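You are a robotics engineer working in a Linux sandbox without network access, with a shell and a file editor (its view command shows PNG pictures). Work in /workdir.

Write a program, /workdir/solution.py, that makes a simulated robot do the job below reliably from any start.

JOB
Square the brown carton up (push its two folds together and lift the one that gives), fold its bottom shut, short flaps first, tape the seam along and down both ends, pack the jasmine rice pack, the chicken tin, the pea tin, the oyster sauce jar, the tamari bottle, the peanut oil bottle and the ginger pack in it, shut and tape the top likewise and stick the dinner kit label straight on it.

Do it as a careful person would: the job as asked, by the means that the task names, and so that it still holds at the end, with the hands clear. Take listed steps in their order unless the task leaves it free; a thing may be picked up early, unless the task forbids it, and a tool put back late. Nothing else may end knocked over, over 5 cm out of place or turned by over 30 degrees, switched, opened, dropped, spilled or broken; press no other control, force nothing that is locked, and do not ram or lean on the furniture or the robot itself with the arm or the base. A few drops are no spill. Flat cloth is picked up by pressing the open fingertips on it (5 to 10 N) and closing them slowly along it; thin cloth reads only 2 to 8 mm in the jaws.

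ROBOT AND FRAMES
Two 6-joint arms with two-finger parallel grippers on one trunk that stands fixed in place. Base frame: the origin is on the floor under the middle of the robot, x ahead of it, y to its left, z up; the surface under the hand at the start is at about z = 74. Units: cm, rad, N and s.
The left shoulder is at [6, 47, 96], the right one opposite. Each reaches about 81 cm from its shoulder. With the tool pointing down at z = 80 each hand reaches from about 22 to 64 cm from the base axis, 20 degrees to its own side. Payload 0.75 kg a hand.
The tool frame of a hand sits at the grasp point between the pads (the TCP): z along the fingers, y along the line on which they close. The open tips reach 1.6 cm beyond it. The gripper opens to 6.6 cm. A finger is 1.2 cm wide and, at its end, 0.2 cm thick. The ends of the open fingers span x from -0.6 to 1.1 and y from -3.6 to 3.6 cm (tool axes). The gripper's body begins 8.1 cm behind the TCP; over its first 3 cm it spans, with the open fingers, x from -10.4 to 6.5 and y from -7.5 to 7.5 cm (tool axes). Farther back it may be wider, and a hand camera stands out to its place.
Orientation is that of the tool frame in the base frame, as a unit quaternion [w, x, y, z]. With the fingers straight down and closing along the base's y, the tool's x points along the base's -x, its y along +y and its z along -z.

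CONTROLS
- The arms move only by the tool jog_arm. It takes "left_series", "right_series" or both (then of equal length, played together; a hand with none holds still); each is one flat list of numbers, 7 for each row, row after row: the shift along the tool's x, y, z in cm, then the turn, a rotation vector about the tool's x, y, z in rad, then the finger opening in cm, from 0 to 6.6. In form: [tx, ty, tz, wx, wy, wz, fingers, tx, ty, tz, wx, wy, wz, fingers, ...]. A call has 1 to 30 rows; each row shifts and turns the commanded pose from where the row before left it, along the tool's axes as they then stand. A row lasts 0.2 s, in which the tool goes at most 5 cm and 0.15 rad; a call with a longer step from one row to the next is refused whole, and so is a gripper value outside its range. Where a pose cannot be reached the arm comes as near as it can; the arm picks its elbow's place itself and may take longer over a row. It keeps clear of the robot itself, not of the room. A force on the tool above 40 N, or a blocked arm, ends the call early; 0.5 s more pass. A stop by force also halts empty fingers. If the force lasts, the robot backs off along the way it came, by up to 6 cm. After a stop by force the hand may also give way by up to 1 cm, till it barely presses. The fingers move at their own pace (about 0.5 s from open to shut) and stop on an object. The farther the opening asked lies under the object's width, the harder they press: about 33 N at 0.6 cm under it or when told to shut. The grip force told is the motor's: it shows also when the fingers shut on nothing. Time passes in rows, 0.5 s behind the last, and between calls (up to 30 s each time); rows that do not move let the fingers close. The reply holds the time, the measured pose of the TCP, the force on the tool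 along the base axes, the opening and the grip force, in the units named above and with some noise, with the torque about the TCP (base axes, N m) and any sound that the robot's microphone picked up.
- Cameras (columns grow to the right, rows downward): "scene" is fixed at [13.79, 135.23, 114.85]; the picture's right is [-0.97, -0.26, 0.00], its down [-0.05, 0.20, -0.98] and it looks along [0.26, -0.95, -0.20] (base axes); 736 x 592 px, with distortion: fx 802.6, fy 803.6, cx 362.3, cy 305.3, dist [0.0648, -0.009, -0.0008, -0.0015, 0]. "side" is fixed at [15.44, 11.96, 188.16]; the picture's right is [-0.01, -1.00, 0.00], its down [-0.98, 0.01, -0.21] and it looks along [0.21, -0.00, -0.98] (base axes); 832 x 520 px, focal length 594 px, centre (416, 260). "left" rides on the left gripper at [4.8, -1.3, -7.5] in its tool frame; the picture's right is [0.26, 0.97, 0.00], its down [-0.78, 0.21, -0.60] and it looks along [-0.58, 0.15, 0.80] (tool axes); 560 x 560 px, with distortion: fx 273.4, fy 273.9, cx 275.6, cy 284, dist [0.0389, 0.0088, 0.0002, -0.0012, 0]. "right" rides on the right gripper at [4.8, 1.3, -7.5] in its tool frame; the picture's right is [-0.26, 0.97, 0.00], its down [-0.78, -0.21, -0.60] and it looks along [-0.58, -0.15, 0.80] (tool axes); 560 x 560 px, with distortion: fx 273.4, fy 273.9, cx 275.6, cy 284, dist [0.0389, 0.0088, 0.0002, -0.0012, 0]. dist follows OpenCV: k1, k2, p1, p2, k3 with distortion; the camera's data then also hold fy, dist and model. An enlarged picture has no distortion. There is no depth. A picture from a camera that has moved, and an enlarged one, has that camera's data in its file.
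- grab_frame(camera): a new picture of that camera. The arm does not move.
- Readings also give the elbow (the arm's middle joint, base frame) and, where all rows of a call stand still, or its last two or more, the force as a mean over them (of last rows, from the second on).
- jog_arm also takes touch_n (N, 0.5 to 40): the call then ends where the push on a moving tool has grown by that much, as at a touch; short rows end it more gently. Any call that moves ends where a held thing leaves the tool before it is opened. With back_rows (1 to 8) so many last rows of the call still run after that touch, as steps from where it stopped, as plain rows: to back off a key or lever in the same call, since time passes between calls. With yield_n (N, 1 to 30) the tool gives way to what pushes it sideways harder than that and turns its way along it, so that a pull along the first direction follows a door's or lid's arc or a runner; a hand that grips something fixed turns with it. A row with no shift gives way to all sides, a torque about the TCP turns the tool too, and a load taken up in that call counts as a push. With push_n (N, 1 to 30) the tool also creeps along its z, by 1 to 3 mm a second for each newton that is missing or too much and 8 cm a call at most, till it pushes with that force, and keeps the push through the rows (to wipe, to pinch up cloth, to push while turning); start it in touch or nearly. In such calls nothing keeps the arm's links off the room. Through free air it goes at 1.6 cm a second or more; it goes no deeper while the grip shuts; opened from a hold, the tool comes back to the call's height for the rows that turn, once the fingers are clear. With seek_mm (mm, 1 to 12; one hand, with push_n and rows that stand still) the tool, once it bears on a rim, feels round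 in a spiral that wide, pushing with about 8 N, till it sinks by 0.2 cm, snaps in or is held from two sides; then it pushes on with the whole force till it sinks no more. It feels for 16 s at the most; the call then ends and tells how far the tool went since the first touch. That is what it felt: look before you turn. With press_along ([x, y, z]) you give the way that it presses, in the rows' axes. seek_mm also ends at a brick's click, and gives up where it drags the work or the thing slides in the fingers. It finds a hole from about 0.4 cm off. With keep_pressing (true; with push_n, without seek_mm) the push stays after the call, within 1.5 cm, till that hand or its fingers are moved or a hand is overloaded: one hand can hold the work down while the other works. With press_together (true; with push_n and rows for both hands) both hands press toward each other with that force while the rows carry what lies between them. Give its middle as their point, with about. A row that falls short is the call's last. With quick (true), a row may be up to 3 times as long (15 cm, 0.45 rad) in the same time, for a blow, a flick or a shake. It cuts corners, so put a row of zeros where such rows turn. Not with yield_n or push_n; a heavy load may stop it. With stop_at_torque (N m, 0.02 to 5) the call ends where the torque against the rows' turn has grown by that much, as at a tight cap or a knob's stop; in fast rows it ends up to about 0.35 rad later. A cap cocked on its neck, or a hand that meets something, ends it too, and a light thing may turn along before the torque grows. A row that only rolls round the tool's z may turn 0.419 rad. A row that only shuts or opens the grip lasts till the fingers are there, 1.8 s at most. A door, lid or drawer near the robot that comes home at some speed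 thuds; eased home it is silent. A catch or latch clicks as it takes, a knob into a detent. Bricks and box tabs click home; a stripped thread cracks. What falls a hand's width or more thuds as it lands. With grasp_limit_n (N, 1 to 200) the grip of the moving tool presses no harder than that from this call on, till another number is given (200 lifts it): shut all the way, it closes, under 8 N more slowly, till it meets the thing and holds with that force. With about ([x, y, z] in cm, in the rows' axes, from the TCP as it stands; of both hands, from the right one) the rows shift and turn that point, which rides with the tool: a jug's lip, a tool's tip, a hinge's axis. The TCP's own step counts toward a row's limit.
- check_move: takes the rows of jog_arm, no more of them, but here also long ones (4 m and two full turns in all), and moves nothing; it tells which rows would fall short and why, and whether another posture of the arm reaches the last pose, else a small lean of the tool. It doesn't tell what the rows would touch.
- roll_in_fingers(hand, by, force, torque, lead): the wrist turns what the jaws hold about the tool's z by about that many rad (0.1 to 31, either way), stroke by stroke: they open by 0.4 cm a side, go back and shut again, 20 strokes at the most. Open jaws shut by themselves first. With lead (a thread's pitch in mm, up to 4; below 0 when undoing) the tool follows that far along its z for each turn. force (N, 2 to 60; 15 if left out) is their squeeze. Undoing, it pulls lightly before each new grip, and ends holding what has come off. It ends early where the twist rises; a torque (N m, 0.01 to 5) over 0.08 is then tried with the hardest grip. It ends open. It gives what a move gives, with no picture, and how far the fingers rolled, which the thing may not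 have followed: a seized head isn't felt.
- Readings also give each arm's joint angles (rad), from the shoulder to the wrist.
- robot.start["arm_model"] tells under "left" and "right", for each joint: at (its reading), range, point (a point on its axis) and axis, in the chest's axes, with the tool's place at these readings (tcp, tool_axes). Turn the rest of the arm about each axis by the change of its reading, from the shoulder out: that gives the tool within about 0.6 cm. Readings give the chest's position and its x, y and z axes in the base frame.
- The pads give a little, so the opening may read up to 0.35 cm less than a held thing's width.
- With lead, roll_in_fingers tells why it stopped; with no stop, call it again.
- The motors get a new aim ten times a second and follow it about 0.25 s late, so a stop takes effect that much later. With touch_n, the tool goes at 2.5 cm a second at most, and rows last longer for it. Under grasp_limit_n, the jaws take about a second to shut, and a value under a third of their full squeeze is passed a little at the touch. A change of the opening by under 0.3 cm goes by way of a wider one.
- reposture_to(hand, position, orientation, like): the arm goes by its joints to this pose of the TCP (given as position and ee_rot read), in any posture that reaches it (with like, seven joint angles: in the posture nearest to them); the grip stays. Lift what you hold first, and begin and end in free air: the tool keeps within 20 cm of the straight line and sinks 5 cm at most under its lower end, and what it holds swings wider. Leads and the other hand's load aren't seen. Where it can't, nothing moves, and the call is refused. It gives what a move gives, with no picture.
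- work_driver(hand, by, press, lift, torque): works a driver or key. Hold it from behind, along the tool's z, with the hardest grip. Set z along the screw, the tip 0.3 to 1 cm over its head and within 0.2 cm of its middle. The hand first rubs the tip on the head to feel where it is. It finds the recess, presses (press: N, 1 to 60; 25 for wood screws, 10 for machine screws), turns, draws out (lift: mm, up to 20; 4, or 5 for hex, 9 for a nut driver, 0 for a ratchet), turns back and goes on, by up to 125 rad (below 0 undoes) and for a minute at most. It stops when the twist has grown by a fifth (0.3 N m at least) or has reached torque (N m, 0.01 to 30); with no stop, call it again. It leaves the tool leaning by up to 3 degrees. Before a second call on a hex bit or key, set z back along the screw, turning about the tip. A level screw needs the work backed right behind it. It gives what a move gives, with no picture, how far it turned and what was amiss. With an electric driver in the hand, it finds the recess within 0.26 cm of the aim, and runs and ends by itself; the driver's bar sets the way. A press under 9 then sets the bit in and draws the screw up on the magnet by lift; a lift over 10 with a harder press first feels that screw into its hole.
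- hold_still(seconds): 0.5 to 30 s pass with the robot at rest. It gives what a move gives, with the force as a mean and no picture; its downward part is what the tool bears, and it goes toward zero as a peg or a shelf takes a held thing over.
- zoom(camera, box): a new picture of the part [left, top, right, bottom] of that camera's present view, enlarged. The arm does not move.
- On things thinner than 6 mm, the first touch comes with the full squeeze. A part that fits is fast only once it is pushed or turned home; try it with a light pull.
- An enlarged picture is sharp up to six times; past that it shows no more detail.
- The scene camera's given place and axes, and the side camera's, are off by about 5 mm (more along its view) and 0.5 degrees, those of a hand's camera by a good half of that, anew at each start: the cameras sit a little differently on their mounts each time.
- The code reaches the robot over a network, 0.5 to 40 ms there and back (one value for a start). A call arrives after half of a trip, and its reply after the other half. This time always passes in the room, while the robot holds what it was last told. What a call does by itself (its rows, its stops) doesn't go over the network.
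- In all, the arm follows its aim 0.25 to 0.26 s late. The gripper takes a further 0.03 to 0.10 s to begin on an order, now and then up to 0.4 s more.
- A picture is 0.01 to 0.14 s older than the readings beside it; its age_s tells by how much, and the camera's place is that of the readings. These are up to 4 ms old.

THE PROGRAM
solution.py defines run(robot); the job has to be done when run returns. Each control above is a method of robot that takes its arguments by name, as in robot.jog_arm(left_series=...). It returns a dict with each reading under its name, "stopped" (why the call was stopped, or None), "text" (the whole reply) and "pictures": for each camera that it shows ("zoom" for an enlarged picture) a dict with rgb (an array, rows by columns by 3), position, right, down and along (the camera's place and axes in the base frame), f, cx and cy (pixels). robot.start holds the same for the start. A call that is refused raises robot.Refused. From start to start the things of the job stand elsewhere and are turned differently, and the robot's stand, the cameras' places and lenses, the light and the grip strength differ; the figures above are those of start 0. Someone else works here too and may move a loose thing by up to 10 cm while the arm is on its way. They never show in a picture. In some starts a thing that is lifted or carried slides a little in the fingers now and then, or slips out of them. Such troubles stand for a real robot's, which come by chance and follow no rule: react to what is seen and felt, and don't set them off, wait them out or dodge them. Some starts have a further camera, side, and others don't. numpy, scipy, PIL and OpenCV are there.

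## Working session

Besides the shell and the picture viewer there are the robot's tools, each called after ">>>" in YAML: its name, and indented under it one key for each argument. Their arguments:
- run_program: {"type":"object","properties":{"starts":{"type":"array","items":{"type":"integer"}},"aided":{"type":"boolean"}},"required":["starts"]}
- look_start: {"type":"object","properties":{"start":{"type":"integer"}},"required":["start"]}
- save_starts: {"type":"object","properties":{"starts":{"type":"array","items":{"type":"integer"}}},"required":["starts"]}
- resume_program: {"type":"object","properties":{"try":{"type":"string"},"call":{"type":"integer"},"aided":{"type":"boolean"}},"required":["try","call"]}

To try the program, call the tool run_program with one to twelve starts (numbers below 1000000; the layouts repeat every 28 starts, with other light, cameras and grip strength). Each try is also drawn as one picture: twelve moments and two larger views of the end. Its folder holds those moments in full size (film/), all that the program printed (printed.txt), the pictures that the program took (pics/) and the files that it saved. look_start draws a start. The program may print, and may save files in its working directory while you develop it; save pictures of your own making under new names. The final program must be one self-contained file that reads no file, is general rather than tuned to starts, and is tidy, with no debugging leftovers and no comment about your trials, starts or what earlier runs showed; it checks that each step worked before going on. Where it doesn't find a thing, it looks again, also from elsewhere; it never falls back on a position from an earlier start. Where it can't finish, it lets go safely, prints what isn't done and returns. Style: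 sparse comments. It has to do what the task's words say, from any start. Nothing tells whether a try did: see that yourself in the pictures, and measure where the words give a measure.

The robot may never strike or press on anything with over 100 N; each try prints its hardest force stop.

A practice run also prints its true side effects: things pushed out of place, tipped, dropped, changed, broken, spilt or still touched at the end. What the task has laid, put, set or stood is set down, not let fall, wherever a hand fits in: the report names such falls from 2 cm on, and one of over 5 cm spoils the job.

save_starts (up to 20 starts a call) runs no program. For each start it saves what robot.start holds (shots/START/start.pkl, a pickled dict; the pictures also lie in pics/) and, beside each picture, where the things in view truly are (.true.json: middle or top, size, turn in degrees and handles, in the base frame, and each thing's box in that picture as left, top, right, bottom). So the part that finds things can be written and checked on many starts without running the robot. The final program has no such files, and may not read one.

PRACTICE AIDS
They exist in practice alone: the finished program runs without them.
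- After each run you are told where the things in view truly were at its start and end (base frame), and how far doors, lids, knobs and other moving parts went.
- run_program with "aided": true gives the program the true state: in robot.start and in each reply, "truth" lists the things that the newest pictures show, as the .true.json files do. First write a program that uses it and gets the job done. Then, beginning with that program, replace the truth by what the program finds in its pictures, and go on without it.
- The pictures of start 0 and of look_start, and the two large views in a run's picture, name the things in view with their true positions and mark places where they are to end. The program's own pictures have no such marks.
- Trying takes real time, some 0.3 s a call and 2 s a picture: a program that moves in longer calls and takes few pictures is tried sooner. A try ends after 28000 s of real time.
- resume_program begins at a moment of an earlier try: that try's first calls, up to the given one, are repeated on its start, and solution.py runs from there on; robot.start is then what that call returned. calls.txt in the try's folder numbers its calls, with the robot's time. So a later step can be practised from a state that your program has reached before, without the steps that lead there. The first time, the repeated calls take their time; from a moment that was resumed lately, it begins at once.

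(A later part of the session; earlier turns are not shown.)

```bash
cd /workdir; cat src/g_carton.py
```

```text
# ---- The carton ----

INVERTED, UPRIGHT = TABLE + 13.6, TABLE + 5.8
SPREAD = -69


def on_flap(carton, k, angle, point, along, camera):
    """The tool pose with the tips at a point of a flap; the directions are the carton's."""
    R = carton.frame[:3, :3]
    return tip(apply(carton.flap(k, angle), point), R @ along, R @ camera)


def on_bed(start, end, share, s, height=0):
    """A fingertip on the flat carton, a share of its way from one spot to another."""
    point = apply(blend(start, end, share), (np.clip(40 - (start + end)[0, 3] / 2, -4, 2), 14.5 * s - 7.5, 1 - 0.2 * s + height))
    outward = (point - SHOULDER[SIDES[s < 0]]) * (1, 1, 0)
    return tip(point, lean(np.clip(2 * norm(outward) - 102, 10, 40), outward), -outward)


def on_fold(bed, s, angle, press=0.0, lift=0.0):
    """An edge of the closed tips pressing into the left or right fold of a lying carton that is open by an angle."""
    late = np.interp(angle, (50, 90), (0, 1))
    bed = bed @ shift(0, -4 * late, 0)
    if s > 0:
        return bed @ tip((0, 11 - press, 0.22 + 0.3 * late + lift), lean(34 + 10 * late, -Y), -X) @ shift(0, 0.2, 0)
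    point = (0, press - 11 - 16 * cos(angle), 0.43 + 16 * sin(angle) + lift)
    return bed @ tip(point, lean(23 + late * np.interp(bed[1, 3], (6, 17), (-15, 7)), Y), Y) @ shift(-0.55, 0, 0)


def pinch(carton, k, off=0.0):
    return carton.flap(k, carton.upper[k]) @ tip((off, -2, 6.05), lean(45, Y), Y if k == FAR else -Y)


def sheared(cell, corner):
    """The inverted carton on the spot where its corners are bent."""
    far = spot(48, np.clip(0.4 * cell.bed[1, 3] - 5, -7, 0.5) + (90 - corner) / 9, INVERTED + 0.5, 0)
    return Carton(far @ inv(Carton(np.eye(4), corner).wall(FAR)), corner)


def clamp(frame, s, camera, slope, gap):
    """Open tips against a long wall, toward the upper flaps' side by a slope."""
    return frame @ tip((0, s * (8.35 + gap + 0.55 * abs(sin(slope))), -3), vec(0, -s * cos(slope), -sin(slope)), camera * Z)


def choose_sites(cell):
    tools = cell.gun.parts() + cell.feeder.parts()

    def first_free(frames, parts):
        return max(frames, key=lambda frame: min(2, clearance(parts(frame), tools)))

    cell.bed = first_free([spot(46, y, TABLE, 0) for y in range(-8, 19)], lambda bed: Carton.lying(*bed[:2, 3], 0).parts()
                          + hand_parts(on_fold(bed, -1, 0, -2), 0))
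    tools += hand_parts(cell.gun.frame @ GUN_GRASP, 4.5)
    x = np.clip(cell.front + 9, 39, 40)
    cell.bottom_site = first_free([spot(x + 0.5, y - 0.5, INVERTED, -25) for y in range(-6, 0)], lambda frame: Carton(frame).parts())
    cell.top_site = spot(x, -1, UPRIGHT, -25)


def workroom(cell):
    """What the carton and the left hand will sweep until the bottom is shut."""
    beds = [blend(cell.carton.bed, cell.bed, t) for t in np.linspace(0, 1, 5)]
    frames = [blend(sheared(cell, 90).frame, cell.bottom_site, t) for t in (0.5, 1)]
    parts = [Part(bed, (-15, -28.5, 0), (15, 12.5, 9)) for bed in beds] + [Part(T, (-13, -10, -14), (13, 10, 0)) for T in frames]
    parts += [part for corner in range(40, 141, 20) for part in sheared(cell, corner).parts()]
    hands = [on_bed(cell.carton.bed, cell.bed, share, 1) for share in np.linspace(0, 1, 5)]
    hands += [on_fold(cell.bed, 1, angle, press) for angle, press in ((0, -1.7), (90, -1.2))]
    return parts + [part for T in hands for part in hand_parts(T, 0)]


def packing_room(cell):
    hands = [clamp(cell.top_site @ turn(Y, 180), 1, camera, -42, gap) for camera in (-1, 1) for gap in (-1, 4)]
    parts = [Part(cell.top_site, (-x, -y, -6), (x, y, 6)) for x, y in ((20, 9), (12, 17))]
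    return parts + [part for T in hands for part in hand_parts(T, 0)]


def make_room(cell, needed):
    """Clears what is needed now, and as far as it can leaves the groceries ready for packing."""
    def stow(thing):
        return clearance(thing.parts(), needed) < -0.5 and set_aside(cell, cell.left, thing, needed)

    needed, later = ([Part(part.frame, -part.half - 1, part.half + 1, None, part.curved) for part in parts]
                     for parts in (needed, packing_room(cell)))
    carton, waiting = Carton(cell.top_site, 90, [SPREAD] * 4, 90), cell.groceries
    for _ in range(12):
        left = [thing for thing in waiting if not make_handy(cell, thing, carton, needed + later)]
        if len(left) == len(waiting) and not any(stow(thing) or hand_over(cell, thing) for thing in left):
            break
        waiting = left
    require(all(clearance(thing.parts(), needed) > -1.5 for thing in waiting), 'there is no room for the carton')


def slide_to_bed(cell):
    for count in range(4):
        cell.measure(cell.right, 0.5)
        ends = cell.carton.bed, cell.bed
        if np.dot(apart(*ends), (1, 20)) < 2 + 0.4 * count:
            return
        for arm in cell.arms:
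            arm.grip = 0
            arm.reach(on_bed(*ends, 0, arm.sign, 3), on_bed(*ends, 1, arm.sign))
        cell.both(lambda s: [on_bed(*ends, 0, s)], 4, lambda s: -3 * Z)
        cell.both(lambda s: [on_bed(*ends, share, s) for share in np.linspace(0, 1, 6)], 7, lambda s: -4 * Z)
        cell.both(lambda s: [on_bed(*ends, 1, s, 5)], 10)
        cell.carton.become(Carton.lying(*cell.bed[:2, 3], 0))
        cell.left.park()
    raise Trouble('the flat carton does not slide')


def open_up(cell):
    """Pushes the two folds together and lifts the one that gives."""
    def squeeze(force, *angles):
        diagonal = unit((0, 22 + 16 * cos(angles[-1]), -16 * sin(angles[-1])))
        cell.both(lambda s: [on_fold(beds[s], s, max(a, ajar)) for a in angles], 4, lambda s: force * (diagonal if s < 0 else -Y))

    ajar = cell.carton.corner - 3 if cell.carton.corner > 7 else 0
    bed = cell.carton.bed @ shift(0, 1.2, 0)
    for arm in cell.arms:
        arm.grip = 0
        arm.reach(on_fold(cell.carton.bed, arm.sign, ajar, -1.2, 4), on_fold(bed, arm.sign, ajar), on_fold(bed, arm.sign, 90))
    cell.both(lambda s: [on_fold(cell.carton.bed, s, ajar, -1.2)], 4, lambda s: -1.5 * Z)
    beds = {arm.sign: pose(arm.lag * (1, arm.sign > 0, 1)) @ bed for arm in cell.arms}
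    cell.right.move(*[on_fold(beds[-1], -1, max(1.2, ajar), press) for press in (-2.2, 0)], speed=3)
    for force, *angles in ((8, 1.2), (20, 8), (20, 16), (8, 25, 35), (6, 50))[3 * (ajar > 8):]:
        squeeze(force, *angles)
    if (cell.left.lag - cell.right.lag) @ bed[:3, 1] < 2.3:
        squeeze(4, 65, 80, 90)
        cell.right.move(*[on_fold(bed, -1, 90, press, lift) for press, lift in ((-3, 0), (-11, 2), (-19, 6))])
        cell.carton.become(Carton.lying(*apply(bed, -4 * Y)[:2], bearing(bed[:3, 0]), 30))
    else:
        squeeze(8, 35, 20, 2)
        cell.right.move(on_fold(bed, -1, 2, -2), on_fold(bed, -1, 2, -2, 8), speed=6)
    cell.left.move(on_fold(beds[1], 1, 50, -0.5, 0.3), speed=4)
    cell.left.slide(0, 0, 12)
    cell.left.park()
    cell.measure(cell.right, 8)
    require(cell.carton.corner > 23, 'the carton did not open')


def stand_up(cell):
    """Takes the carton by a short bottom flap and stands it on its top flaps."""
    carton, arm = cell.carton, cell.right
    T, end = pinch(carton, FAR), sheared(cell, 46)
    way = [shift(0, 0, 5) @ T @ shift(-2, 0, -6.3), T @ shift(-2, 0, -6.3), T]
    arm.grip = 4.5
    arm.reach(*way, shift(0, 0, 14) @ T)
    arm.move(*way, speed=8)
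    arm.clasp(BOARD, 'flap')
    arm.carry(carton)
    arm.slide(0, 0, 14)
    arm.reach(shift(0, 0, 5) @ pinch(end, FAR), pinch(end, FAR), pinch(Carton(cell.bottom_site), FAR))
    arm.move(pinch(end, FAR), speed=6)
    arm.carry()
    carton.become(end)
    cell.measure(cell.left, 8)


def square(cell):
    """Bends the corners past square, so that they stay square, and carries the carton to where it is closed."""
    def bring(*cartons, speed=12):
        cell.both(lambda s: [pinch(carton, 1 + s) for carton in cartons], speed)

    def take(*later):
        way = [pinch(cell.carton, NEAR, off) @ shift(0, 0, -back) for off, back in ((0.5, 7), (0.5, 1.2), (0, 1.2), (0, 0))]
        arm.grip = 3.4
        arm.reach(*way, *[pinch(carton, NEAR) for carton in later])
        arm.move(*way[:2], speed=8)
        arm.grip = 1.4
        arm.move(way[2], speed=1)
        arm.move(way[3], speed=4)
        arm.clasp(BOARD, 'flap')

    arm, site, corner = cell.left, cell.bottom_site, 90
    take(*[sheared(cell, a) for a in (46, 90, 150)], Carton(site))
    bring(*[sheared(cell, a) for a in np.linspace(cell.carton.corner, 152, 14)])
    cell.wait(2)
    bring(*[sheared(cell, a) for a in np.linspace(152, 90, 9)])
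    bring(*[Carton(blend(sheared(cell, 90).frame, shift(0, 0, 0.5) @ site, t)) for t in np.linspace(0, 1, 6)], speed=8)
    for _ in range(4):
        cell.carton.become(Carton(site))
        bring(Carton(site, corner), speed=4)
        arm.fingers(4.5)
        arm.back(7)
        cell.measure(arm, 5)
        if abs(cell.carton.corner - 90) < 3.6:
            return
        corner += 90 - cell.carton.corner
        take()
    raise Trouble('the carton does not stay square')


def fold_short_flap(cell, arm):
    """Bends a short flap far into the carton, so that it stays level."""
    def pushing(*steps):
        return [crease @ tip((-inward, 3, z), lean(tilt, Y), -Y) for inward, z, tilt in steps]

    crease = cell.carton.flap(1 + arm.sign, 0)
    way = pushing((-2, 10, 40), (-2, 6.5, 35), (1, 6.5, 35), (4, 4, 30), (4.5, 0, 25), (3.5, -3.3, 20), (2.2, -3.8, 20))
    arm.grip = 0
    arm.reach(*way)
    arm.move(*way, speed=7)
    cell.wait(10)
    arm.move(*pushing((4, -2, 20), (5, 4, 30), (5, 10, 40)), speed=10)
    cell.carton.upper[1 + arm.sign] = 88


def straddle_seam(cell):
    way = [cell.carton.top @ tip((-6, y, z), lean(40, X), -X) for y, z in ((2.5, 9.5), (2, 6), (1, 3), (0, 0.3))]
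    cell.left.grip = OPEN
    cell.left.reach(*way)
    cell.left.move(*way, speed=8)
    cell.left.move(way[-1], push=-7 * Z)


def hold_seam(cell):
    """The left hand leaves its long flap and comes down on both; then the right hand is free."""
    arm = cell.left
    arm.move(shift(0, 0, 3) @ arm.goal, shift(1, 5, 10) @ arm.goal)
    cell.carton.upper[:] = 90, 50, 90, 90
    straddle_seam(cell)
    cell.carton.upper[:] = 90
    cell.right.move(shift(0, 0, 3) @ cell.right.goal, shift(-2, -10, 8) @ cell.right.goal)


def shut_bottom(cell):
    def folding(s, angle, off=0.5, x=0):
        return on_flap(carton, 2 - s, angle, (off, -s * x, 6 - angle / 90), lean(46 - angle / 15, -s * Y), -s * Y)

    carton, left, right = cell.carton, cell.left, cell.right
    fold_short_flap(cell, left)
    T = on_flap(carton, LEFT, carton.upper[LEFT], (0, 5, 6.4), lean(20, X), X)
    left.grip = 4.5
    left.reach(T @ shift(0, 0, -4), T)
    left.move(T, speed=8)
    left.clasp(BOARD, 'flap')
    right.fingers(4)
    right.back(6)
    fold_short_flap(cell, right)
    left.fingers(4)
    left.back(4)
    left.park()
    cell.measure(right, 2, 10)
    require(min(carton.upper[::2]) > 60, 'a short flap stands up again')
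    for arm in cell.arms:
        arm.grip = OPEN
        arm.reach(shift(0, 0, 1) @ folding(arm.sign, 0, 4), folding(arm.sign, 0), folding(arm.sign, 91))
    cell.both(lambda s: [folding(s, 0, 2.5)])
    cell.both(lambda s: [folding(s, angle) for angle in range(0, 92, 13)], 6)
    right.move(folding(-1, 91, x=5), speed=6)
    hold_seam(cell)


def turn_over(cell):
    def way(s, camera, direction):
        begin = [shift(0, 0, z) @ clamp(start, s, camera, slope, gap) for z, slope, gap in ((6, 42, 4), (0, 42, 2), (0, 42, -1), (9, 35, -1))]
        end = [shift(0, 0, z) @ clamp(cell.top_site @ turn(Y, 180), s, camera, -slope, gap)
               for z, slope, gap in ((11, 35, -1), (3, 41, -0.8), (0.3, 42, -0.4), (0.3, 42, 2.5), (8, 42, 5))]
        return begin + [clamp(spot(41, -1, 97, -5) @ turn(Y, direction * a), s, camera, 0, -1) for a in range(0, 181, 20)] + end

    def best(arm, direction):
        return max(((arm.entry(w)[0], w) for w in (way(arm.sign, camera, direction) for camera in (1, -1))), key=lambda r: r[0])

    def follow(first, last, speed):
        cell.move({arm: plan[arm][1][first:last] for arm in cell.arms}, speed)

    start = cell.carton.frame
    plan = max(({arm: best(arm, direction) for arm in cell.arms} for direction in (1, -1)), key=lambda p: min(r[0] for r in p.values()))
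    for arm in cell.arms:
        arm.grip = OPEN
        arm.reach(*plan[arm][1])
    for leg in ((1, 2, 18), (2, 3, 4), (3, 4, 8), (4, 15, 18)):
        follow(*leg)
    with contextlib.suppress(Trouble):
        follow(15, 17, 6)
    follow(17, 18, 5)
    follow(18, 19, 18)
    cell.carton.become(Carton(cell.top_site, 180 - cell.carton.corner, lower=90))
    cell.right.park()
    cell.measure(cell.left)


def spread_flaps(cell):
    """Bends the top flaps outward, out of the hand's way."""
    def long(s, angle, off):
        return on_flap(carton, 2 - s, angle, (off, 0, 6), lean(20 + angle / 20, 0.6 * X - s * Y), -X)

    def short(s, angle, off):
        return on_flap(carton, 1 + s, angle, (off, 0, 6), lean(20, 0.3 * X - s * Y), -X)

    carton = cell.carton
    for arm in cell.arms:
        arm.grip = 0
        arm.reach(shift(0, 0, 5) @ long(arm.sign, 0, -2), long(arm.sign, -120, 0), short(arm.sign, -120, 0))
    for inside in (long, short):
        cell.both(lambda s: [inside(s, 0, -2)] + [inside(s, -a, -0.6) for a in range(0, 121, 15)], 8)
        cell.wait(8)
        cell.both(lambda s: [inside(s, -a, -1.5) for a in (90, 60, 30, 0)], 10)
    carton.upper[:] = SPREAD


def shut_top(cell):
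    def short(s, angle, off, r, side=0):
        toward = -s * Y + s * X * np.interp(angle, (0, 50, 75), (0.45, 0.3, 0))
        return on_flap(carton, 1 + s, angle, (off, side, r), lean(np.interp(angle, (-50, 25), (42, 32)), toward), toward)

    def wedge(x, z):
        return carton.top @ tip((x, 4, z), lean(35, -Y), -Y)

    def fold_long(arm):
        way = [on_flap(carton, 2 - arm.sign, angle, (off, 3, r), lean(tilt, -arm.sign * Y), -arm.sign * Y) for angle, off, r, tilt in (
            (-70, 2, 10, 55), (-70, 1.8, 7.5, 55), (-50, 1.3, 6.7, 55), (-25, 0.8, 6, 50), (0, 0.5, 6, 45), (25, 0.5, 6, 40),
            (50, 0.5, 6, 40), (75, 0.3, 5.5, 40), (90, -0.4, 5, 40))]
        arm.grip = 0
        arm.reach(shift(0, 0, 6) @ way[0], *way)
        arm.move(*way, speed=8)
        carton.upper[2 - arm.sign] = 90

    carton, left, right = cell.carton, cell.left, cell.right
    cell.measure(left, 1, 8)
    lift = ((-70, 1.8, 9.5), (-70, 1.6, 7.8), (-50, 1.5, 7.3), (-25, 1.1, 6.7), (0, 0.7, 6.3), (25, 0.6, 6), (50, 0.5, 6), (75, 0.3, 6), (92, 0.2, 6))
    for arm in cell.arms:
        arm.grip = 0
        arm.reach(shift(0, 0, 2) @ short(arm.sign, *lift[0]), *[short(arm.sign, *step) for step in lift])
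    cell.both(lambda s: [short(s, *step) for step in lift], 8)
    # The open left hand then keeps both short flaps down, a finger on each.
    left.move(wedge(-8, 8))
    left.fingers(OPEN)
    cell.move({left: [wedge(*xz) for xz in ((-7.5, 6.5), (-4, 5.5), (-1.5, 2.5), (-0.8, 1.2), (0, 0.3), (0, -1.6))],
               right: [short(-1, 100, 0.2, 5.5, -4)]}, 6)
    right.move(short(-1, 90, 6, 6, -6), short(-1, 90, 9, 6, -16))
    carton.upper[::2] = 95
    fold_long(right)
    left.move(wedge(0, 7))
    fold_long(left)
    hold_seam(cell)
```

```bash
cd /workdir; cat src/h_tape.py src/i_run.py
```

```text
# ---- Tape and label ----

GUN_GRASP = pose((-3.3, -1.7, 2.3), aim(-Z, X))
ROLLER = shift(14.1, -5, 2.9)


def approach(cell, arm, thing, way):
    """Brings a hand to the head of a way that depends on a thing's frame, and sees that the thing is still there."""
    for _ in range(4):
        arm.grip = OPEN
        arm.reach(*way(thing.frame))
        if cell.sight(thing, arm) < 2:
            arm.reach(*way(thing.frame))
            return way(thing.frame)
    raise Trouble(f'the {thing.name} does not stay in its place')


def gun_way(frame):
    """The way down to the gun's handle, and up by way of the gun's edge, where its weight cannot twist it."""
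    edge = frame @ shift(14.1, -6.25, 0.3)
    yaw = min(0, bearing(edge[:3, 3] - SHOULDER['right']) - bearing(frame[:3, 0]) - 25)
    way = [frame @ shift(x, -z / 6, z) @ GUN_GRASP @ turn(X, 11 + z / 2) for x, z in ((3, 20), (-1.2, 5), (-1.2, 0), (0, 0))]
    way += [edge @ shift(0, 0, 30 * max(0, t - 0.75)) @ turn(Z, yaw * t * t) @ turn(X, 90 * t) @ shift(0, 1.25, 0)
            @ turn(Z, -40 * t * t) @ shift(-14.1, 5, -0.3) @ GUN_GRASP for t in np.linspace(0.125, 1, 8)]
    return way + [shift(0, 0, 17) @ way[-1]]


def gauge_gun(cell):
    """Measures where the roller is over the seam, as the left hand sees it."""
    def scene(v):
        return cell.carton.parts() + tape_shape(arm.at @ nudge(v[:6]) @ arm.hold)

    arm, picture = cell.right, cell.picture(cell.left)
    picture.hiding, place = [], picture.place
    fits = [fit([picture], scene, slid * np.eye(12)[0], (0.7, 0.7, 0.7, 3, 5, 4, 0.5, 0.5, 0.5, 2, 2, 2), (24, 12, 6, 3, 1.5),
                lambda _, v: place @ nudge(v[6:])) for slid in (-3, -1.5, 0, 1.5, 3)]
    values, support, _ = max(fits, key=lambda result: result[1])
    require(support > 0.4, 'the roller of the tape gun is not to be seen')
    arm.hold = nudge(values[:6]) @ arm.hold
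    arm.point = (arm.hold @ ROLLER)[:3, 3]


def take_gun(cell):
    arm, gun = cell.right, cell.gun
    way = approach(cell, arm, gun, gun_way)
    cell.gun_rest = gun.frame if cell.gun_rest is None or apart(cell.gun_rest, gun.frame)[0] > 4 else cell.gun_rest
    arm.grip = 4.5
    arm.move(*way[1:3], speed=12)
    arm.correct()
    arm.grip = 3.2
    arm.move(way[3], speed=3)
    arm.clasp(2.2, gun.name)
    gun.frame = arm.goal @ inv(GUN_GRASP)
    arm.carry(gun, 2)
    arm.move(*way[4:-1], speed=8)
    arm.weight = 4
    arm.move(way[-1])


def return_gun(cell):
    arm = cell.right
    way = gun_way(cell.gun_rest)[::-1]
    arm.reach(*way)
    arm.move(way[1])
    arm.weight = 2
    arm.move(*way[2:-4], speed=8)
    arm.carry()
    cell.gun.frame = cell.gun_rest
    arm.grip = 4.5
    arm.move(way[-3], speed=2)
    arm.move(*way[-2:])


def tape(cell):
    """Rolls the tape up the far wall, along the seam and down the near wall, while the left hand steadies the carton."""
    def roller(x, z, angle, y=0):
        return top @ pose((x, y, z), np.column_stack([-Z, X, -Y])) @ turn(Z, angle) @ inv(right.hold @ ROLLER)

    def near(x, z, y=0):
        return x, z, next((a for a in range(78, 54, -2) if roller(x, z, a)[2, 3] > 93.2), 54), y

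    def swing(*steps, speed=8):
        right.move(*[roller(*step) for step in steps], speed=speed)

    def roll(push, *steps):
        """Rolls under a push, with the hand turned on as far as the gun yields; returns how often the tape was heard."""
        cell.heard, push = '', top[:3, :3] @ push
        for T in [roller(*step) for step in steps]:
            twist = right.moment(T, push) @ T[:3, 2] / right.squeeze
            right.move(T @ turn(Z, np.interp(twist, (-4.2, -2.7, 2.7, 4.2), (-15, -4, 4, 15))), speed=4, push=push)
        return cell.heard.count('rip')

    left, right = cell.arms
    cell.measure(right, 3, 1)
    top = cell.carton.top
    take_gun(cell)
    for speed in (15, 6):
        swing((9, 4, 0), speed=speed)
        gauge_gun(cell)
    far = next((a for a in range(-40, 0, 4) if stretch('right', roller(14, 3, a, 1.3)) < 59.3), 0)
    swing((14, 3, far))
    for y in (0, 1.3, -1.3):
        swing((14, 0, far, y), (14, -5, far, y), (12.8, -5, far, y))
        if roll(-5.5 * X, *[(12.3, z, far, y) for z in (-5, -2.8, -0.6)]):
            break
    swing((12.4, -0.4, far), speed=3)
    swing((12.3, 2.6, far), (10, 3.2, 0), (9.7, 2.4, 0), speed=5)
    right.correct()
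    require(roll(-8 * Z, (9.7, 1.3, 0), (5, 1.3, 0), (-1, 1.3, 0)) > 1, 'the tape does not stick')
    left.move(shift(0, 0, 3) @ left.goal, shift(-1, 14, 6) @ left.goal)
    steady = top @ tip((4, 5.5, 0.4), lean(45, 0.5 * X - Y), Y - 0.5 * X)
    roll(-8 * Z, (-5, 1.2, 5))
    left.reach(shift(2, 5, 3) @ steady, steady)
    left.move(shift(0, 0, 3) @ steady, steady, speed=7)
    left.move(steady, push=-8 * Z)
    roll(-8 * Z, (-10, 1.2, 5))
    roll(1.5 * X - 2 * Z, (-12, 1.1, 10))
    swing((-13.5, 0.8, 10), speed=4)
    for y in (0, 1.3, -1.3):
        swing(near(-14.2, -0.3, y), near(-13, -0.8, y), speed=5)
        if roll(6 * X, *[near(-12.3, z, y) for z in (-1, -3.2, -5.5)]):
            break
    swing((-14, -5, 52), (-16, -5, 30), (-17, -5, 15), (-18, 5, 15), speed=6)
    return_gun(cell)
    left.move(shift(0, 0, 3) @ left.goal, shift(0, 10, 6) @ left.goal)
    left.park()
    cell.measure(right, 2, 1)
    tape_gaps(cell)


def tape_gaps(cell):
    """The share of the seam and of each end that shows no tape."""
    top, gaps = cell.carton.top, []
    strips = [[(x, 0, 0.3) for x in range(-10, 11)]] + [[(11.5 * s, 0, -z) for z in np.arange(0.8, 5, 0.5)] for s in (1, -1)]
    for strip, arm, facing in zip(strips, (cell.right, cell.right, cell.left), (Z, top[:3, 0], -top[:3, 0])):
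        lines = [apply(top, np.array(strip) + y * Y) for y in (-1.2, 1.2, -4.5, 4.5)]
        picture = cell.look(arm, np.vstack(lines), (24, 32), facing=facing)
        depth = [picture.hsv(picture.pick(picture.rgb, picture.project(line)))[:, 1] for line in lines]
        gaps.append(np.mean(depth[:2], 0) - np.mean(depth[2:], 0))
    return gaps


def peel_label(cell):
    def way(frame):
        ways = [[frame @ tip((x - 5.7, 0, z + 7.5), lean(tilt, X), camera) for x, z in steps]
                for tilt in (50, 44, 56, 38) for camera in (Y, -Y)]
        return max(ways, key=lambda way: min(0.1, arm.entry(way)[0]))

    arm = cell.right
    steps = ((-4, 9), (-3, 3), (-2.2, -0.3), (2.3, -0.7), (2.1, 1), (0, 5), (-6, 14), (-7, 19))
    poses = approach(cell, arm, cell.feeder, way)
    arm.grip = 3.6
    arm.move(*poses[1:3])
    arm.correct()
    arm.move(poses[3], speed=4)
    arm.move(poses[4], speed=3)
    arm.fingers(0)
    arm.move(*poses[5:], speed=5)


def label(cell):
    def laying(*steps):
        return [middle @ tip((x, 0, z), lean(55, X), camera) for x, z in steps]

    def pressing(x, z):
        return middle @ tip((x, 0, z), lean(40, 0.5 * X - Y), -X)

    left, right = cell.left, cell.right
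    middle = cell.carton.top @ shift(0, -4, 0.1)
    left.park()
    peel_label(cell)
    camera = Y * np.sign(right.goal[1, 0])
    right.reach(*laying((-5, 15), (-2, 6.5), (-4, 0.6), (-11, 5)))
    right.move(*laying((-2, 8.5)))
    right.move(*laying((-1.7, 6.5), (-3.2, 4), (-3.8, 1.5)), speed=4)
    left.grip = 0
    left.reach(shift(0, 4, 0) @ pressing(3, 7), pressing(3, -0.8))
    left.move(pressing(3, 3), pressing(3, -0.8), speed=6)
    right.move(*laying((-3.9, 0.6)), speed=3)
    right.grip = 1.2
    right.move(*laying((-3.6, 1)), speed=2)
    right.move(*laying((-8, 1), (-11, 5)), speed=3)
    right.park()
    left.move(pressing(3, 2), speed=6)
    for x in (0, -2.5, -5, 5):
        left.move(pressing(x, 2), pressing(x, -0.8), speed=6)
        left.move(pressing(x, 2), speed=6)
    left.park()
# ---- The job ----

def steps(cell):
    yield 'find everything', survey
    yield 'make room', lambda cell: make_room(cell, workroom(cell))
    yield 'lay the carton ready', slide_to_bed
    yield 'open the carton', open_up
    yield 'stand it up', stand_up
    yield 'square it', square
    yield 'fold the bottom', shut_bottom
    yield 'tape the bottom', tape
    yield 'make room for packing', lambda cell: make_room(cell, packing_room(cell))
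    yield 'turn the carton over', turn_over
    yield 'spread the top flaps', spread_flaps
    for thing in cell.groceries:
        yield f'pack the {thing.name}', lambda cell, thing=thing: pack(cell, thing)
    yield 'fold the top', shut_top
    yield 'tape the top', tape
    yield 'stick the label on', label


def let_go(cell):
    """Puts back what the hands hold and takes them clear."""
    for arm in cell.arms[::-1]:
        if arm.held is cell.gun:
            arm.slide(0, 0, 8, speed=8)
            return_gun(cell)
        elif arm.held in cell.groceries:
            arm.move(arm.within_reach(shift(0, 0, max(0, 97 - arm.goal[2, 3])) @ arm.goal), speed=10)
            place(arm, arm.source, 5)
        elif clearance(arm.parts(arm.q), cell.loose()) < 2:
            arm.carry()
            arm.fingers(arm.gap + 1)
            arm.move(arm.within_reach(shift(0, 0, 4) @ arm.goal @ shift(0, 0, -5)), speed=8)
        arm.park()


def gather(cell):
    """Finds what has slipped out of the fingers and stands up what has fallen over."""
    for thing in cell.things:
        if thing.lost:
            cell.unseen = [UNSEEN]
            cell.find(thing, cell.arms)
            cell.unseen = []
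    for thing in cell.groceries:
        stand_again(cell, thing)


def attempt(cell, step):
    for remaining in range(4, -1, -1):
        try:
            gather(cell)
            return step(cell)
        except (Trouble, cell.robot.Refused) as trouble:
            print(trouble)
            if not remaining or step in (stand_up, square, shut_bottom, tape, turn_over, spread_flaps, shut_top, label):
                raise
            let_go(cell)


def run(robot):
    cell = Cell(robot)
    for name, step in steps(cell):
        step(cell)
```

```bash
cd /workdir; cat src/e_cell.py; cat dev/hook.py; cat ed.py; cat rep.sh mv.sh tm.sh
```

```text
# ---- Looking ----

# Likely sizes of the joints' offsets, of their give under weight and of the camera mount's errors.
ERROR_SPREAD = [1, 1, 1, 2, 2, 4] + [1e-3, 0.1, 0.2, 0.5, 0.5, 1e-3] + [0.3] * 6
OVERVIEW = (((40, 36, 120), (62, 34)), ((24, 38, 116), (34, 36)), ((30, 20, 118), (42, 14)), ((42, 22, 114), (64, 14)))
FOUND = 0.1


def gaze(arm, eye, target, camera):
    return pose(eye, aim(target - eye, camera) @ rot(0.25 * Y)) @ pose(-MOUNT[arm.side][:3, 3])


def step_at(profile):
    """The index at which a profile rises from low to high."""
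    return np.argmin(np.cumsum(profile - np.mean(np.quantile(profile, (0.03, 0.8)))))


class Cell(Hands):
    """The robot with what it knows of the table."""

    def __init__(self, robot):
        super().__init__(robot)
        *self.groceries, self.gun, self.feeder = self.things = [Thing(name) for name in SHAPES]
        self.carton, self.unseen = None, [UNSEEN]
        self.front, self.edge = 18, 66
        self.bed = self.bottom_site = self.top_site = self.gun_rest = None

    def loose(self, *without):
        return [part for thing in self.things + [self.carton] if thing and thing not in without for part in thing.parts()]

    def obstacles(self, arm):
        return super().obstacles(arm) + OUTSKIRTS + self.unseen + self.loose(arm.held)

    def picture(self, arm):
        self.wait(0.5)
        other = self.other(arm)
        data = self.robot.grab_frame(camera=arm.side)['pictures'][arm.side]
        return Picture(data, arm, arm_parts(other.side, other.q, other.gap))

    def viewpoints(self, arm, target, distances):
        for azimuth, tilt, roll, distance in itertools.product(range(0, 360, 30), (8, 25, 40, 55), range(10, 360, 45), distances):
            T = gaze(arm, target - distance * lean(tilt, heading(azimuth)), target, heading(roll))
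            for q in postures(arm.side, T)[:1]:
                if ease(q) > 0.2 and q[4] > 0.35 and abs(q[3]) < 1.4 and abs(q[5]) < 2.2 and abs(q[0]) < 1.4:
                    yield q

    def look(self, arm, points, distances=(28, 36, 44), unlike=(), screen=(), facing=Z):
        """Takes a picture from where the points are well seen past a screen, and from a new side."""
        def merit(q):
            place = chain(arm.side, q)[0] @ MOUNT[arm.side]
            eye, (x, y, z) = place[:3, 3], apply(inv(place), points).T
            seen = (np.abs(x) < 0.9 * z) & (np.abs(y + 0.4 * z) < 0.5 * z) & (cast(hiding, eye, unit(points - eye))[1] > norm(points - eye))
            novelty = min([0.6] + [norm(unit(eye - target) - unit(p.place[:3, 3] - target)) for p in unlike])
            return seen.mean() + novelty + min(0.6, unit(eye - target) @ facing) - 0.04 * np.abs(q - arm.q).sum() - 0.004 * norm(eye - target)

        target, obstacles = points.mean(0), self.obstacles(arm)
        hiding = self.other(arm).parts(self.other(arm).q) + list(screen)
        arm.grip = arm.grip if arm.held else OPEN
        for q in sorted(self.viewpoints(arm, target, distances), key=merit, reverse=True):
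            if clearance(arm.parts(q), obstacles) > 3:
                arm.travel(q)
                return self.picture(arm)
        raise Trouble(f'the {arm.side} hand gets no view of {target.round()}')

    def overview(self, arm):
        pictures = []
        for eye, (x, y) in OVERVIEW:
            eye = vec(*eye) * (1, arm.sign, 1)
            arm.travel(arm.solve(gaze(arm, eye, vec(x, y * arm.sign, TABLE), SHOULDER[arm.side] - eye)))
            pictures.append(self.picture(arm))
        arm.park()
        return pictures

    def tour(self, arm, target):
        """Pictures of a place from postures that differ as much as they can."""
        obstacles = self.obstacles(arm)
        options = np.array([q for q in self.viewpoints(arm, target, (36, 46)) if clearance(arm.parts(q), obstacles) > 3])
        require(len(options), f'the {arm.side} hand gets no view of the carton')
        chosen, pictures = [arm.q], []
        for _ in range(7):
            chosen.append(options[np.min([norm((options - q) * (2, 1.5, 1.5, 1, 1, 0.7)) for q in chosen], 0).argmax()])
        for q in sorted(chosen[1:], key=lambda q: q[5]):
            arm.travel(q)
            pictures.append(self.picture(arm))
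        arm.park()
        return pictures

    def calibrate(self):
        """Finds the flat carton, and the arms' errors from the way it looks from many postures."""
        def errors(arm, values):
            return values[:18] if arm is self.left else values[18:36]

        pictures = self.overview(self.left) + self.overview(self.right)
        bed, _ = search(pictures, lambda T: [Part(T, (-13.5, -27, 0), (13.5, 11, 1), 'brown')], range(-55, 56, 10))
        for arm in self.arms:
            pictures += self.tour(arm, apply(bed, (0, -8, 0)))
        values, support, _ = fit(pictures, lambda v: Carton.lying(*v[36:]).parts(), [0] * 36 + [*bed[:2, 3], bearing(bed[:3, 0])],
                                 2 * ERROR_SPREAD + [3, 3, 5], (16, 8, 4, 2, 1.2), lambda p, v: p.placed(errors(p.arm, v)))
        require(support > 0.6, 'the flat carton is not clearly seen')
        self.carton = Carton.lying(*values[36:])
        for arm in self.arms:
            arm.q = arm.q - arm.offset(arm.q) + arm.offset(arm.q, errors(arm, values))
            arm.errors = errors(arm, values)
        for picture in pictures:
            picture.place = picture.placed(picture.arm.errors)
        return pictures

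    def find_edges(self, pictures):
        xs, ys = np.arange(17, 45, 0.5), np.arange(70, 15, -0.5)
        rows = np.array([[(x, y, TABLE) for y in range(-44, 30, 2)] for x in xs])
        columns = np.array([[(x, y, TABLE) for x in range(33, 70)] for y in ys])
        self.front, self.edge = (line[step_at(np.quantile(colour_map(pictures, grid, ['white'], 0), 0.7, 1))]
                                 for line, grid in ((xs, rows), (ys, columns)))

    def locate(self, thing, pictures):
        def allowed(points):
            return (points[:, 0] > self.front) & (points[:, 1] < self.edge + 1)

        frame, quality = search(pictures, thing.shape, thing.yaws, allowed)
        for side in thing.sides if thing in self.groceries and thing.frame is not None else []:
            other, rating = search(pictures, lambda T: thing.shape(T @ side), thing.fallen_yaws, allowed)
            if 0.85 * rating > quality:
                frame, quality = other @ side, 0.85 * rating
        if quality > FOUND:
            thing.frame, thing.lost = frame, False
        return quality > FOUND

    def find(self, thing, arms, pictures=()):
        """Looks for a thing where it last was, then all over the table."""
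        pictures = list(pictures)
        places = [vec(x, y, TABLE + 3) for y in (48, 25, 0, -25, -45) for x in (62, 38)][::1 if thing in self.groceries else -1]
        for place in ([] if thing.frame is None else 2 * [thing.frame[:3, 3] + 3 * Z]) + 2 * places:
            arm = min(arms, key=lambda arm: norm(SHOULDER[arm.side] - place))
            if norm(SHOULDER[arm.side] - place) < 85:
                around = place + [9 * heading(a) for a in range(0, 360, 60)]
                pictures.append(self.look(arm, around, unlike=pictures, screen=self.carton.parts()))
                if len(pictures) > 1 and self.locate(thing, pictures):
                    return
        raise Trouble(f'the {thing.name} is not to be seen')

    def sight(self, thing, arm):
        """Checks a thing's place from where the hand is; returns how far off it was."""
        before = thing.frame
        frame, support = refine([self.picture(arm)], thing.shape, before, (12, 5, 2))
        if support < 0.27:
            self.find(thing, [arm])
            return np.inf
        thing.frame = frame
        return np.dot(apart(before, frame), (1, 0 if thing.round and not thing.fallen else 5))

    def measure(self, arm, corner=2, flaps=6):
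        """Measures the carton anew, given how far its corners and upper flaps may have turned."""
        def changed(v):
            if abs(carton.frame[2, 2]) < 0.5:
                return Carton.lying(*carton.bed[:2, 3] + v[:2], carton.yaw - 90 + v[2], carton.corner + v[3])
            return Carton(shift(*v[:2], 0) @ carton.frame @ turn(Z, v[2]), carton.corner + v[3], carton.upper + v[4:], carton.lower)

        carton, pictures, guess = self.carton, [], np.zeros(8)
        for _ in range(3):
            points = np.array([part.frame[:3, 3] for part in changed(guess).parts()])
            pictures.append(self.look(arm, points.mean(0) + 1.4 * (points - points.mean(0)), (34, 42, 50), pictures))
            if len(pictures) > 1:
                shifts = [vec(x, y, a, *guess[3:]) for x in range(-12, 13, 2) for y in range(-12, 13, 2) for a in range(-30, 31, 10)]
                parts = [part.moved(inv(carton.frame)) for part in carton.parts()]
                guess = shifts[likeness(pictures, parts, [changed(v).frame for v in shifts], 300).argmax()]
            values, support, _ = fit(pictures, lambda v: changed(v).parts(), guess, [2, 2, 6, corner] + 4 * [flaps], (14, 7, 3, 1.5))
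            if support > 0.5:
                carton.become(changed(values))
                return
        raise Trouble('the carton does not look as it should')


def survey(cell):
    for arm in cell.arms:
        arm.park()
    pictures = cell.calibrate()
    cell.find_edges(pictures)
    for thing in cell.things:
        if not cell.locate(thing, pictures):
            cell.find(thing, cell.arms, pictures)
    cell.unseen = []
    choose_sites(cell)


# ======== development harness ========
import pickle, os, sys, time, traceback
np.set_printoptions(precision=1, suppress=True, linewidth=250)
_LOG = open('log.txt', 'w'); _CALLS = open('moves.txt', 'w')
def log(*a): print(*a, file=_LOG, flush=True); print(*a, file=_CALLS, flush=True)
def fmt(v): return '(' + ','.join('%.1f' % x for x in v) + ')'
class _Robot:
    def __init__(s, robot): s.r = robot; s.start = robot.start; s.Refused = robot.Refused; s.n = 0; s.truth = {}; s.now = {}; s.last = robot.start; s.see(robot.start)
    def see(s, r): s.now = {t['name']: t for t in r.get('truth') or []}; s.truth.update(s.now)
    def __getattr__(s, name):
        def call(**k):
            s.n += 1; r = getattr(s.r, name)(**k); s.see(r)
            if name in ('jog_arm', 'hold_still'): s.last = r
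            if r['stopped']: log('   !!', s.n, r['stopped'])
            extra = {a: b for a, b in r.items() if a not in ('stopped', 'text', 'time', 'chest position', 'chest axes', 'pictures', 'truth', 'taken', 'stops so far') and 'stopped' not in a and not a.startswith(('left_', 'right_'))}
            extra = {a: b for a, b in extra.items() if 'joints allow' not in a}
            if extra and name != 'zoom': (log if set(extra) - {'heard'} or 'thud' in str(extra) else lambda *a: print(*a, file=_CALLS))('   --', s.n, extra)
            return r
        return call
def _where(): return ' '.join(f'{f.name}:{f.lineno}' for f in traceback.extract_stack()[:-2] if f.filename == __file__ and f.lineno > _FIRST and f.lineno < _LAST and f.name not in ('run', '<lambda>', 'attempt'))
def _state():
    o = []
    for n, t in R.now.items():
        if 'now' in t and 'carton' in n: o.append('S=%.0f' % (180 - t['now'] if 'back' in n else t['now']) if 'wall' in n else ''.join(w[0] for w in n.split()[2:4]) + '=%.0f' % t['now'] if abs(t['now']) > 1.5 else '')
    t = R.now.get('brown carton')
    return ' '.join(sorted(set(o))) + (f" C{fmt(t['centre'])} y{t['yaw']:g} t{t['tilt']:g}" if t else '')
def _wrap(owner, name):
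    def deco(f):
        old = getattr(owner, name) if owner else globals()[name]
        new = lambda *a, **k: f(old, *a, **k)
        setattr(owner, name, new) if owner else globals().__setitem__(name, new)
    return deco
@_wrap(Hands, 'play')
def _(old, c, tracks, *a, **k):
    try: return old(c, tracks, *a, **k)
    finally:
        print(R.n, R.last['time'], _where(), *[f"| {a.side[0]} {fmt(a.at[:3,3])} e{fmt(a.lag)} F{np.round(R.last[a.side+'_contact_force']).astype(int).tolist()} g{a.gap}{_feel(a)}" for a in tracks], _state(), file=_CALLS, flush=True)
        for a, t in tracks.items():
            if np.abs(t[-1] - a.reading).max() > 1.5 and not R.last['stopped']: log('   branch', R.n, t[-1], a.reading)
class _P(pickle.Pickler):
    def persistent_id(s, o): return o.__name__ if isinstance(o, type) and globals().get(o.__name__) is o else 'R' if o is R else None
class _U(pickle.Unpickler):
    def persistent_load(s, n): return globals()[n]
def _dump(name, o): _P(open(name + '.pk', 'wb')).dump(o)
def _pstate(p): return {**vars(p), 'rgb': cv2.imencode('.jpg', p.rgb[..., ::-1], [1, 97])[1], 'clear': cv2.imencode('.png', p.clear)[1]}
def _pset(p, d): vars(p).update(d, rgb=np.ascontiguousarray(cv2.imdecode(d['rgb'], 1)[..., ::-1]), clear=cv2.imdecode(d['clear'], 0))
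Picture.__getstate__, Picture.__setstate__ = _pstate, _pset
_SEEN = []; _FITS = []; _ALL = []
@_wrap(Cell, 'picture')
def _(old, c, *a, **k):
    p = old(c, *a, **k); p.n = R.n; p.truth = dict(R.now); p.where = _where(); _SEEN[:] = [p]; _dump(f'p{R.n:04d}', p); return p
@_wrap(None, 'fit')
def _(old, *a, **k):
    r = old(*a, **k); _FITS[:] = [r]; _ALL.append(r); return r
_Q = [0]
@_wrap(None, 'refine')
def _(old, *a, **k):
    r = old(*a, **k); _Q[0] = r[1]; return r
def _draw(name, parts):
    p = _SEEN[0]; im = p.rgb[..., ::-1].copy()
    for u in Outline(p, parts, 2).pixels: cv2.circle(im, tuple(np.rint(u).astype(int).tolist()), 1, (0, 255, 0), -1)
    cv2.putText(im, f'{START} {R.n} {name}', (5, 25), 0, .8, (0, 255, 255), 2); cv2.imwrite(f'v_{R.n:04d}_{name}.jpg', im)
def _off(th):
    n = {'tape gun': 'red tape gun', 'label feeder': 'dinner kit label'}.get(th.name, th.name); t = R.truth.get(n)
    if not t or th.frame is None: return f'{th.name[:4]} ?'
    c = th.frame @ shift(0, 0, 0 if 'label' in n else 2.9 if 'gun' in n else th.height / 2)
    return f"{th.name[:4]}{fmt(c[:2,3]-t['centre'][:2])}" + ('' if th.round else '%.0f' % wrap(bearing(th.frame[:3, 0]) - t['yaw'] - 90 * ('label' in n), 180)) + (f" TILT{t['tilt']}" if t['tilt'] > 3 else '')
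def _coff(c):
    t = R.now.get('brown carton')
    return f"at{fmt(c.carton.frame[:2,3])} y{c.carton.yaw:.0f} S{c.carton.corner:.0f} {c.carton.upper.round().astype(int).tolist()} " + (f"err{fmt(c.carton.wall(LEFT)[:3,3]-t['centre'])}{wrap(c.carton.yaw-t['yaw'],180):.0f}" if t else '')
@_wrap(Cell, 'measure')
def _(old, c, *a, **k):
    try: return old(c, *a, **k)
    finally: log('  measure', R.n, 'sup %.2f/%d' % _FITS[0][1:] if _FITS else '', _coff(c), '|', _state().split(' C(')[0]); _SEEN and _draw('carton', c.carton.parts())
@_wrap(Cell, 'sight')
def _(old, c, th, *a, **k):
    r = old(c, th, *a, **k); (log if r > 1 else lambda *a: print(*a, file=_CALLS))('  sight', R.n, 'q%.2f moved %.1f' % (_Q[0], r), _off(th)); _draw(th.name[:4].strip(), th.parts()); return r
@_wrap(Cell, 'calibrate')
def _(old, c):
    try: return old(c)
    finally: log('  calibrate sup %.2f' % _FITS[0][1], fmt(c.left.errors[:6]), fmt(c.right.errors[:6]), c.carton and _coff(c))
@_wrap(None, 'gauge_gun')
def _(old, c, *a, **k):
    try: return old(c, *a, **k)
    finally:
        _draw('gun', tape_shape(c.right.at @ c.right.hold) + c.carton.parts()); H = c.right.hold @ GUN_GRASP; log('  gun', R.n, fmt(H[:3, 3]), fmt(np.degrees(rotvec(H[:3, :3]))), 'sup %.2f' % max(f[1] for f in _ALL[-5:]), _feel(c.right))
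@_wrap(None, 'place')
def _(old, *a, **k):
    th = next(x for x in a if isinstance(x, Arm)).held; r = old(*a, **k); log('  placed', R.n, fmt(th.frame[:2, 3]), _off(th)); return r
@_wrap(None, 'let_go')
def _(old, c, *a, **k):
    e = sys.exc_info()[1]; e and log('  RETRY', R.n, str(e)[:90], [(x.name, x.lineno) for x in traceback.extract_tb(e.__traceback__) if _FIRST < x.lineno < _LAST][1:]); e and snap('retry', (42, 10, 85), 35); return old(c, *a, **k)
@_wrap(None, 'tape_gaps')
def _(old, c, *a, **k):
    r = old(c, *a, **k); log('  tape', *[''.join(str(int(np.clip(x * 30, 0, 9))) for x in g) for g in r], c.heard.count('rip')); c.heard = ''; return r
def _roller(a):
    t, b = R.now.get('red tape gun'), R.now.get('brown carton'); G = a.at @ a.hold; c = a.hands.carton
    if not t or not b: return ''
    u, v = unit(apply(G, (0, 0, 2.9)) - apply(G, (-9.35, -1.7, 2.9))), unit(np.array(t['centre']) - t['handles'][0]); Q = rot(np.cross(u, v)) @ G[:3, :3]
    yaw = c.yaw + wrap(b['yaw'] - c.yaw, 180); side = np.sign(apply(inv(c.frame), b['centre'])[1]); T = spot(*b['centre'], yaw) @ shift(-8 * side * cos(c.corner), -8.16 * side, 5.6)
    return 'T' + fmt(apply(inv(T), t['centre'] + Q @ (14.1, -5, 0))) + 't%d' % t['tilt']
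def _feel(a):
    c = a.hands
    return (' R' + fmt(apply(inv(c.carton.top), (a.at @ a.hold @ ROLLER)[:3, 3])) + _roller(a) if a.held is c.gun else '') + _feel2(a)
def _feel2(a):
    if not a.push.any(): return ''
    J = jacobian(a.side, a.reading); n = unit(a.push); j = (J.T @ np.r_[n, np.cross(a.at[:3, :3] @ a.point, n)] / 100 * GIVE / DRAG)
    d = (a.q - a.offset(a.q) - a.reading + a.trim + 0 * DRAG * a.drag) / DRAG
    return ' P%.0f%+.1f' % (norm(a.push), j @ d / (j @ j))
def snap(name, at=None, size=22, cam='scene'):
    p = R.r.start['pictures'].get(cam) or _CAMS[cam]; d = np.array(at) - p['position']; z = d @ p['along']; u = p['cx'] + p['f'] * (d @ p['right']) / z; v = p['cy'] + p['f'] * (d @ p['down']) / z; s = p['f'] * size / z; H, W = p['rgb'].shape[:2]
    im = R.zoom(camera=cam, box=[max(0, u - s), max(0, v - s * H / W), min(W, u + s), min(H, v + s * H / W)])['pictures']['zoom']['rgb'][..., ::-1].copy()
    cv2.putText(im, f'{START} {R.n} {name}', (5, 25), 0, .8, (0, 255, 255), 2); cv2.imwrite(f'v_{R.n:04d}_{name}.jpg', im)
START = int(os.getcwd().split('start')[-1]) if 'start' in os.getcwd() else -1
def run(robot):
    global R, _CAMS
    R = _Robot(robot); first = 0; t0 = time.time(); _CAMS = robot.start.get('pictures')
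    if robot.start['time'] > 0: first, R.n, R.truth, _CAMS, cell = _U(open(f'/workdir/runs/{RESUME[START]}.pk', 'rb')).load()
    else: cell = Cell(R)
    for o, fresh in zip([cell, *cell.arms], (lambda c: [c, *c.arms])(Cell(R))): vars(o).update({k: v for k, v in vars(fresh).items() if k not in vars(o)})
    for k, (name, step) in list(enumerate(steps(cell)))[first:STOP]:
        try: attempt(cell, step)
        except Exception as e:
            log('FAIL', k, name, repr(e), [(x.name, x.lineno) for x in traceback.extract_tb(e.__traceback__) if x.lineno < _LAST][-5:]); snap('fail', (42, 0, 85), 35); return
        cell.wait(.5); _dump(f'm{k+1}', (k + 1, R.n, R.truth, _CAMS, cell)); log(f'# m{k+1} call {R.n} t {R.last["time"]:.0f} real {time.time()-t0:.0f} {name}')
        if k == 0:
            log('  front', cell.front, 'edge', cell.edge, *map(_off, cell.things))
            pickle.dump({'edge': cell.edge, 'front': cell.front, **{t.name: t.frame for t in cell.things}}, open(f'/workdir/data/lay{START%28}.pkl', 'wb'))
    cell.look(cell.left, apply(cell.carton.top, [(x, y, 0) for x in (-11, 11) for y in (-8, 8)])); _draw('end', cell.carton.parts()[:1]); cell.left.park(); log('DONE')
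import glob
def sub(*pairs):
    """replace in whichever src file holds the text"""
    for a,b in zip(pairs[::2],pairs[1::2]):
        F=[f for f in sorted(glob.glob('/workdir/src/?_*.py')) if a in open(f).read()]
        if not F: print('NOT FOUND:',a[:70])
        for f in F: s=open(f).read(); open(f,'w').write(s.replace(a,b))
def put(text):
    """replace a whole def/class by name (same indentation)"""
    import re
    text=text.strip('\n')+'\n'; head=re.match(r'( *)(def|class) \w+[(:]',text); ind=head.group(1)
    for f in sorted(glob.glob('/workdir/src/?_*.py')):
        s=open(f).read(); m=re.search('^'+re.escape(head.group(0)),s,re.M)
        if m:
            e=re.compile(r'\n+(?= {0,%d}\S)|\n*\Z'%len(ind)).search(s,m.end())
            open(f,'w').write(s[:m.start()]+text.rstrip('\n')+s[e.start():]); return
    print('NOT FOUND:',head.group(0))
#!/bin/bash
# rep.sh NNN [pattern]
for d in $(ls -d /workdir/runs/$1_* | sort -t t -k3 -n); do echo "== ${d##*/} $(grep '^# m' $d/log.txt | tail -1)"; grep -E "${2:-RETRY|FAIL|DONE|  tape |moved|branch|thud}" $d/log.txt | sed 's/; the commanded pose.*one//; s/ (the readings are from after the stop)//' | cut -c1-230; done
#!/bin/bash
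d=${1:-$(ls -d /workdir/runs/* | tail -1)}; cut -c1-240 $d/moves.txt | sed 's/roll:[0-9]*//; s/ *S=[0-9].*C(/ C(/; s/^\([0-9]*\) [0-9.]* /\1 /; s/ t90$//'
#!/bin/bash
grep -E 'R\(.*T\(|rip|snap|  tape ' runs/$1/moves.txt | sed -E "s/^([0-9]+) .*F(\[[^]]*\]) g([0-9.]*) R/\1 R/; s/ +S=.*C\(/ C(/; s/ t90$//; s/,(87|79)\.[0-9]\) y/) /; s/.*-- [0-9]+ \{'heard': (.*)\}/  \1/; s/ +gun [0-9]+ .*sup/ gauge/" | awk '{ if ($0 ~ /^  /) printf "%s", $0; else printf "\n%s", $0 }' | sed -E 's/ \([^)]*\)//g; s/["'"'"']//g'
```

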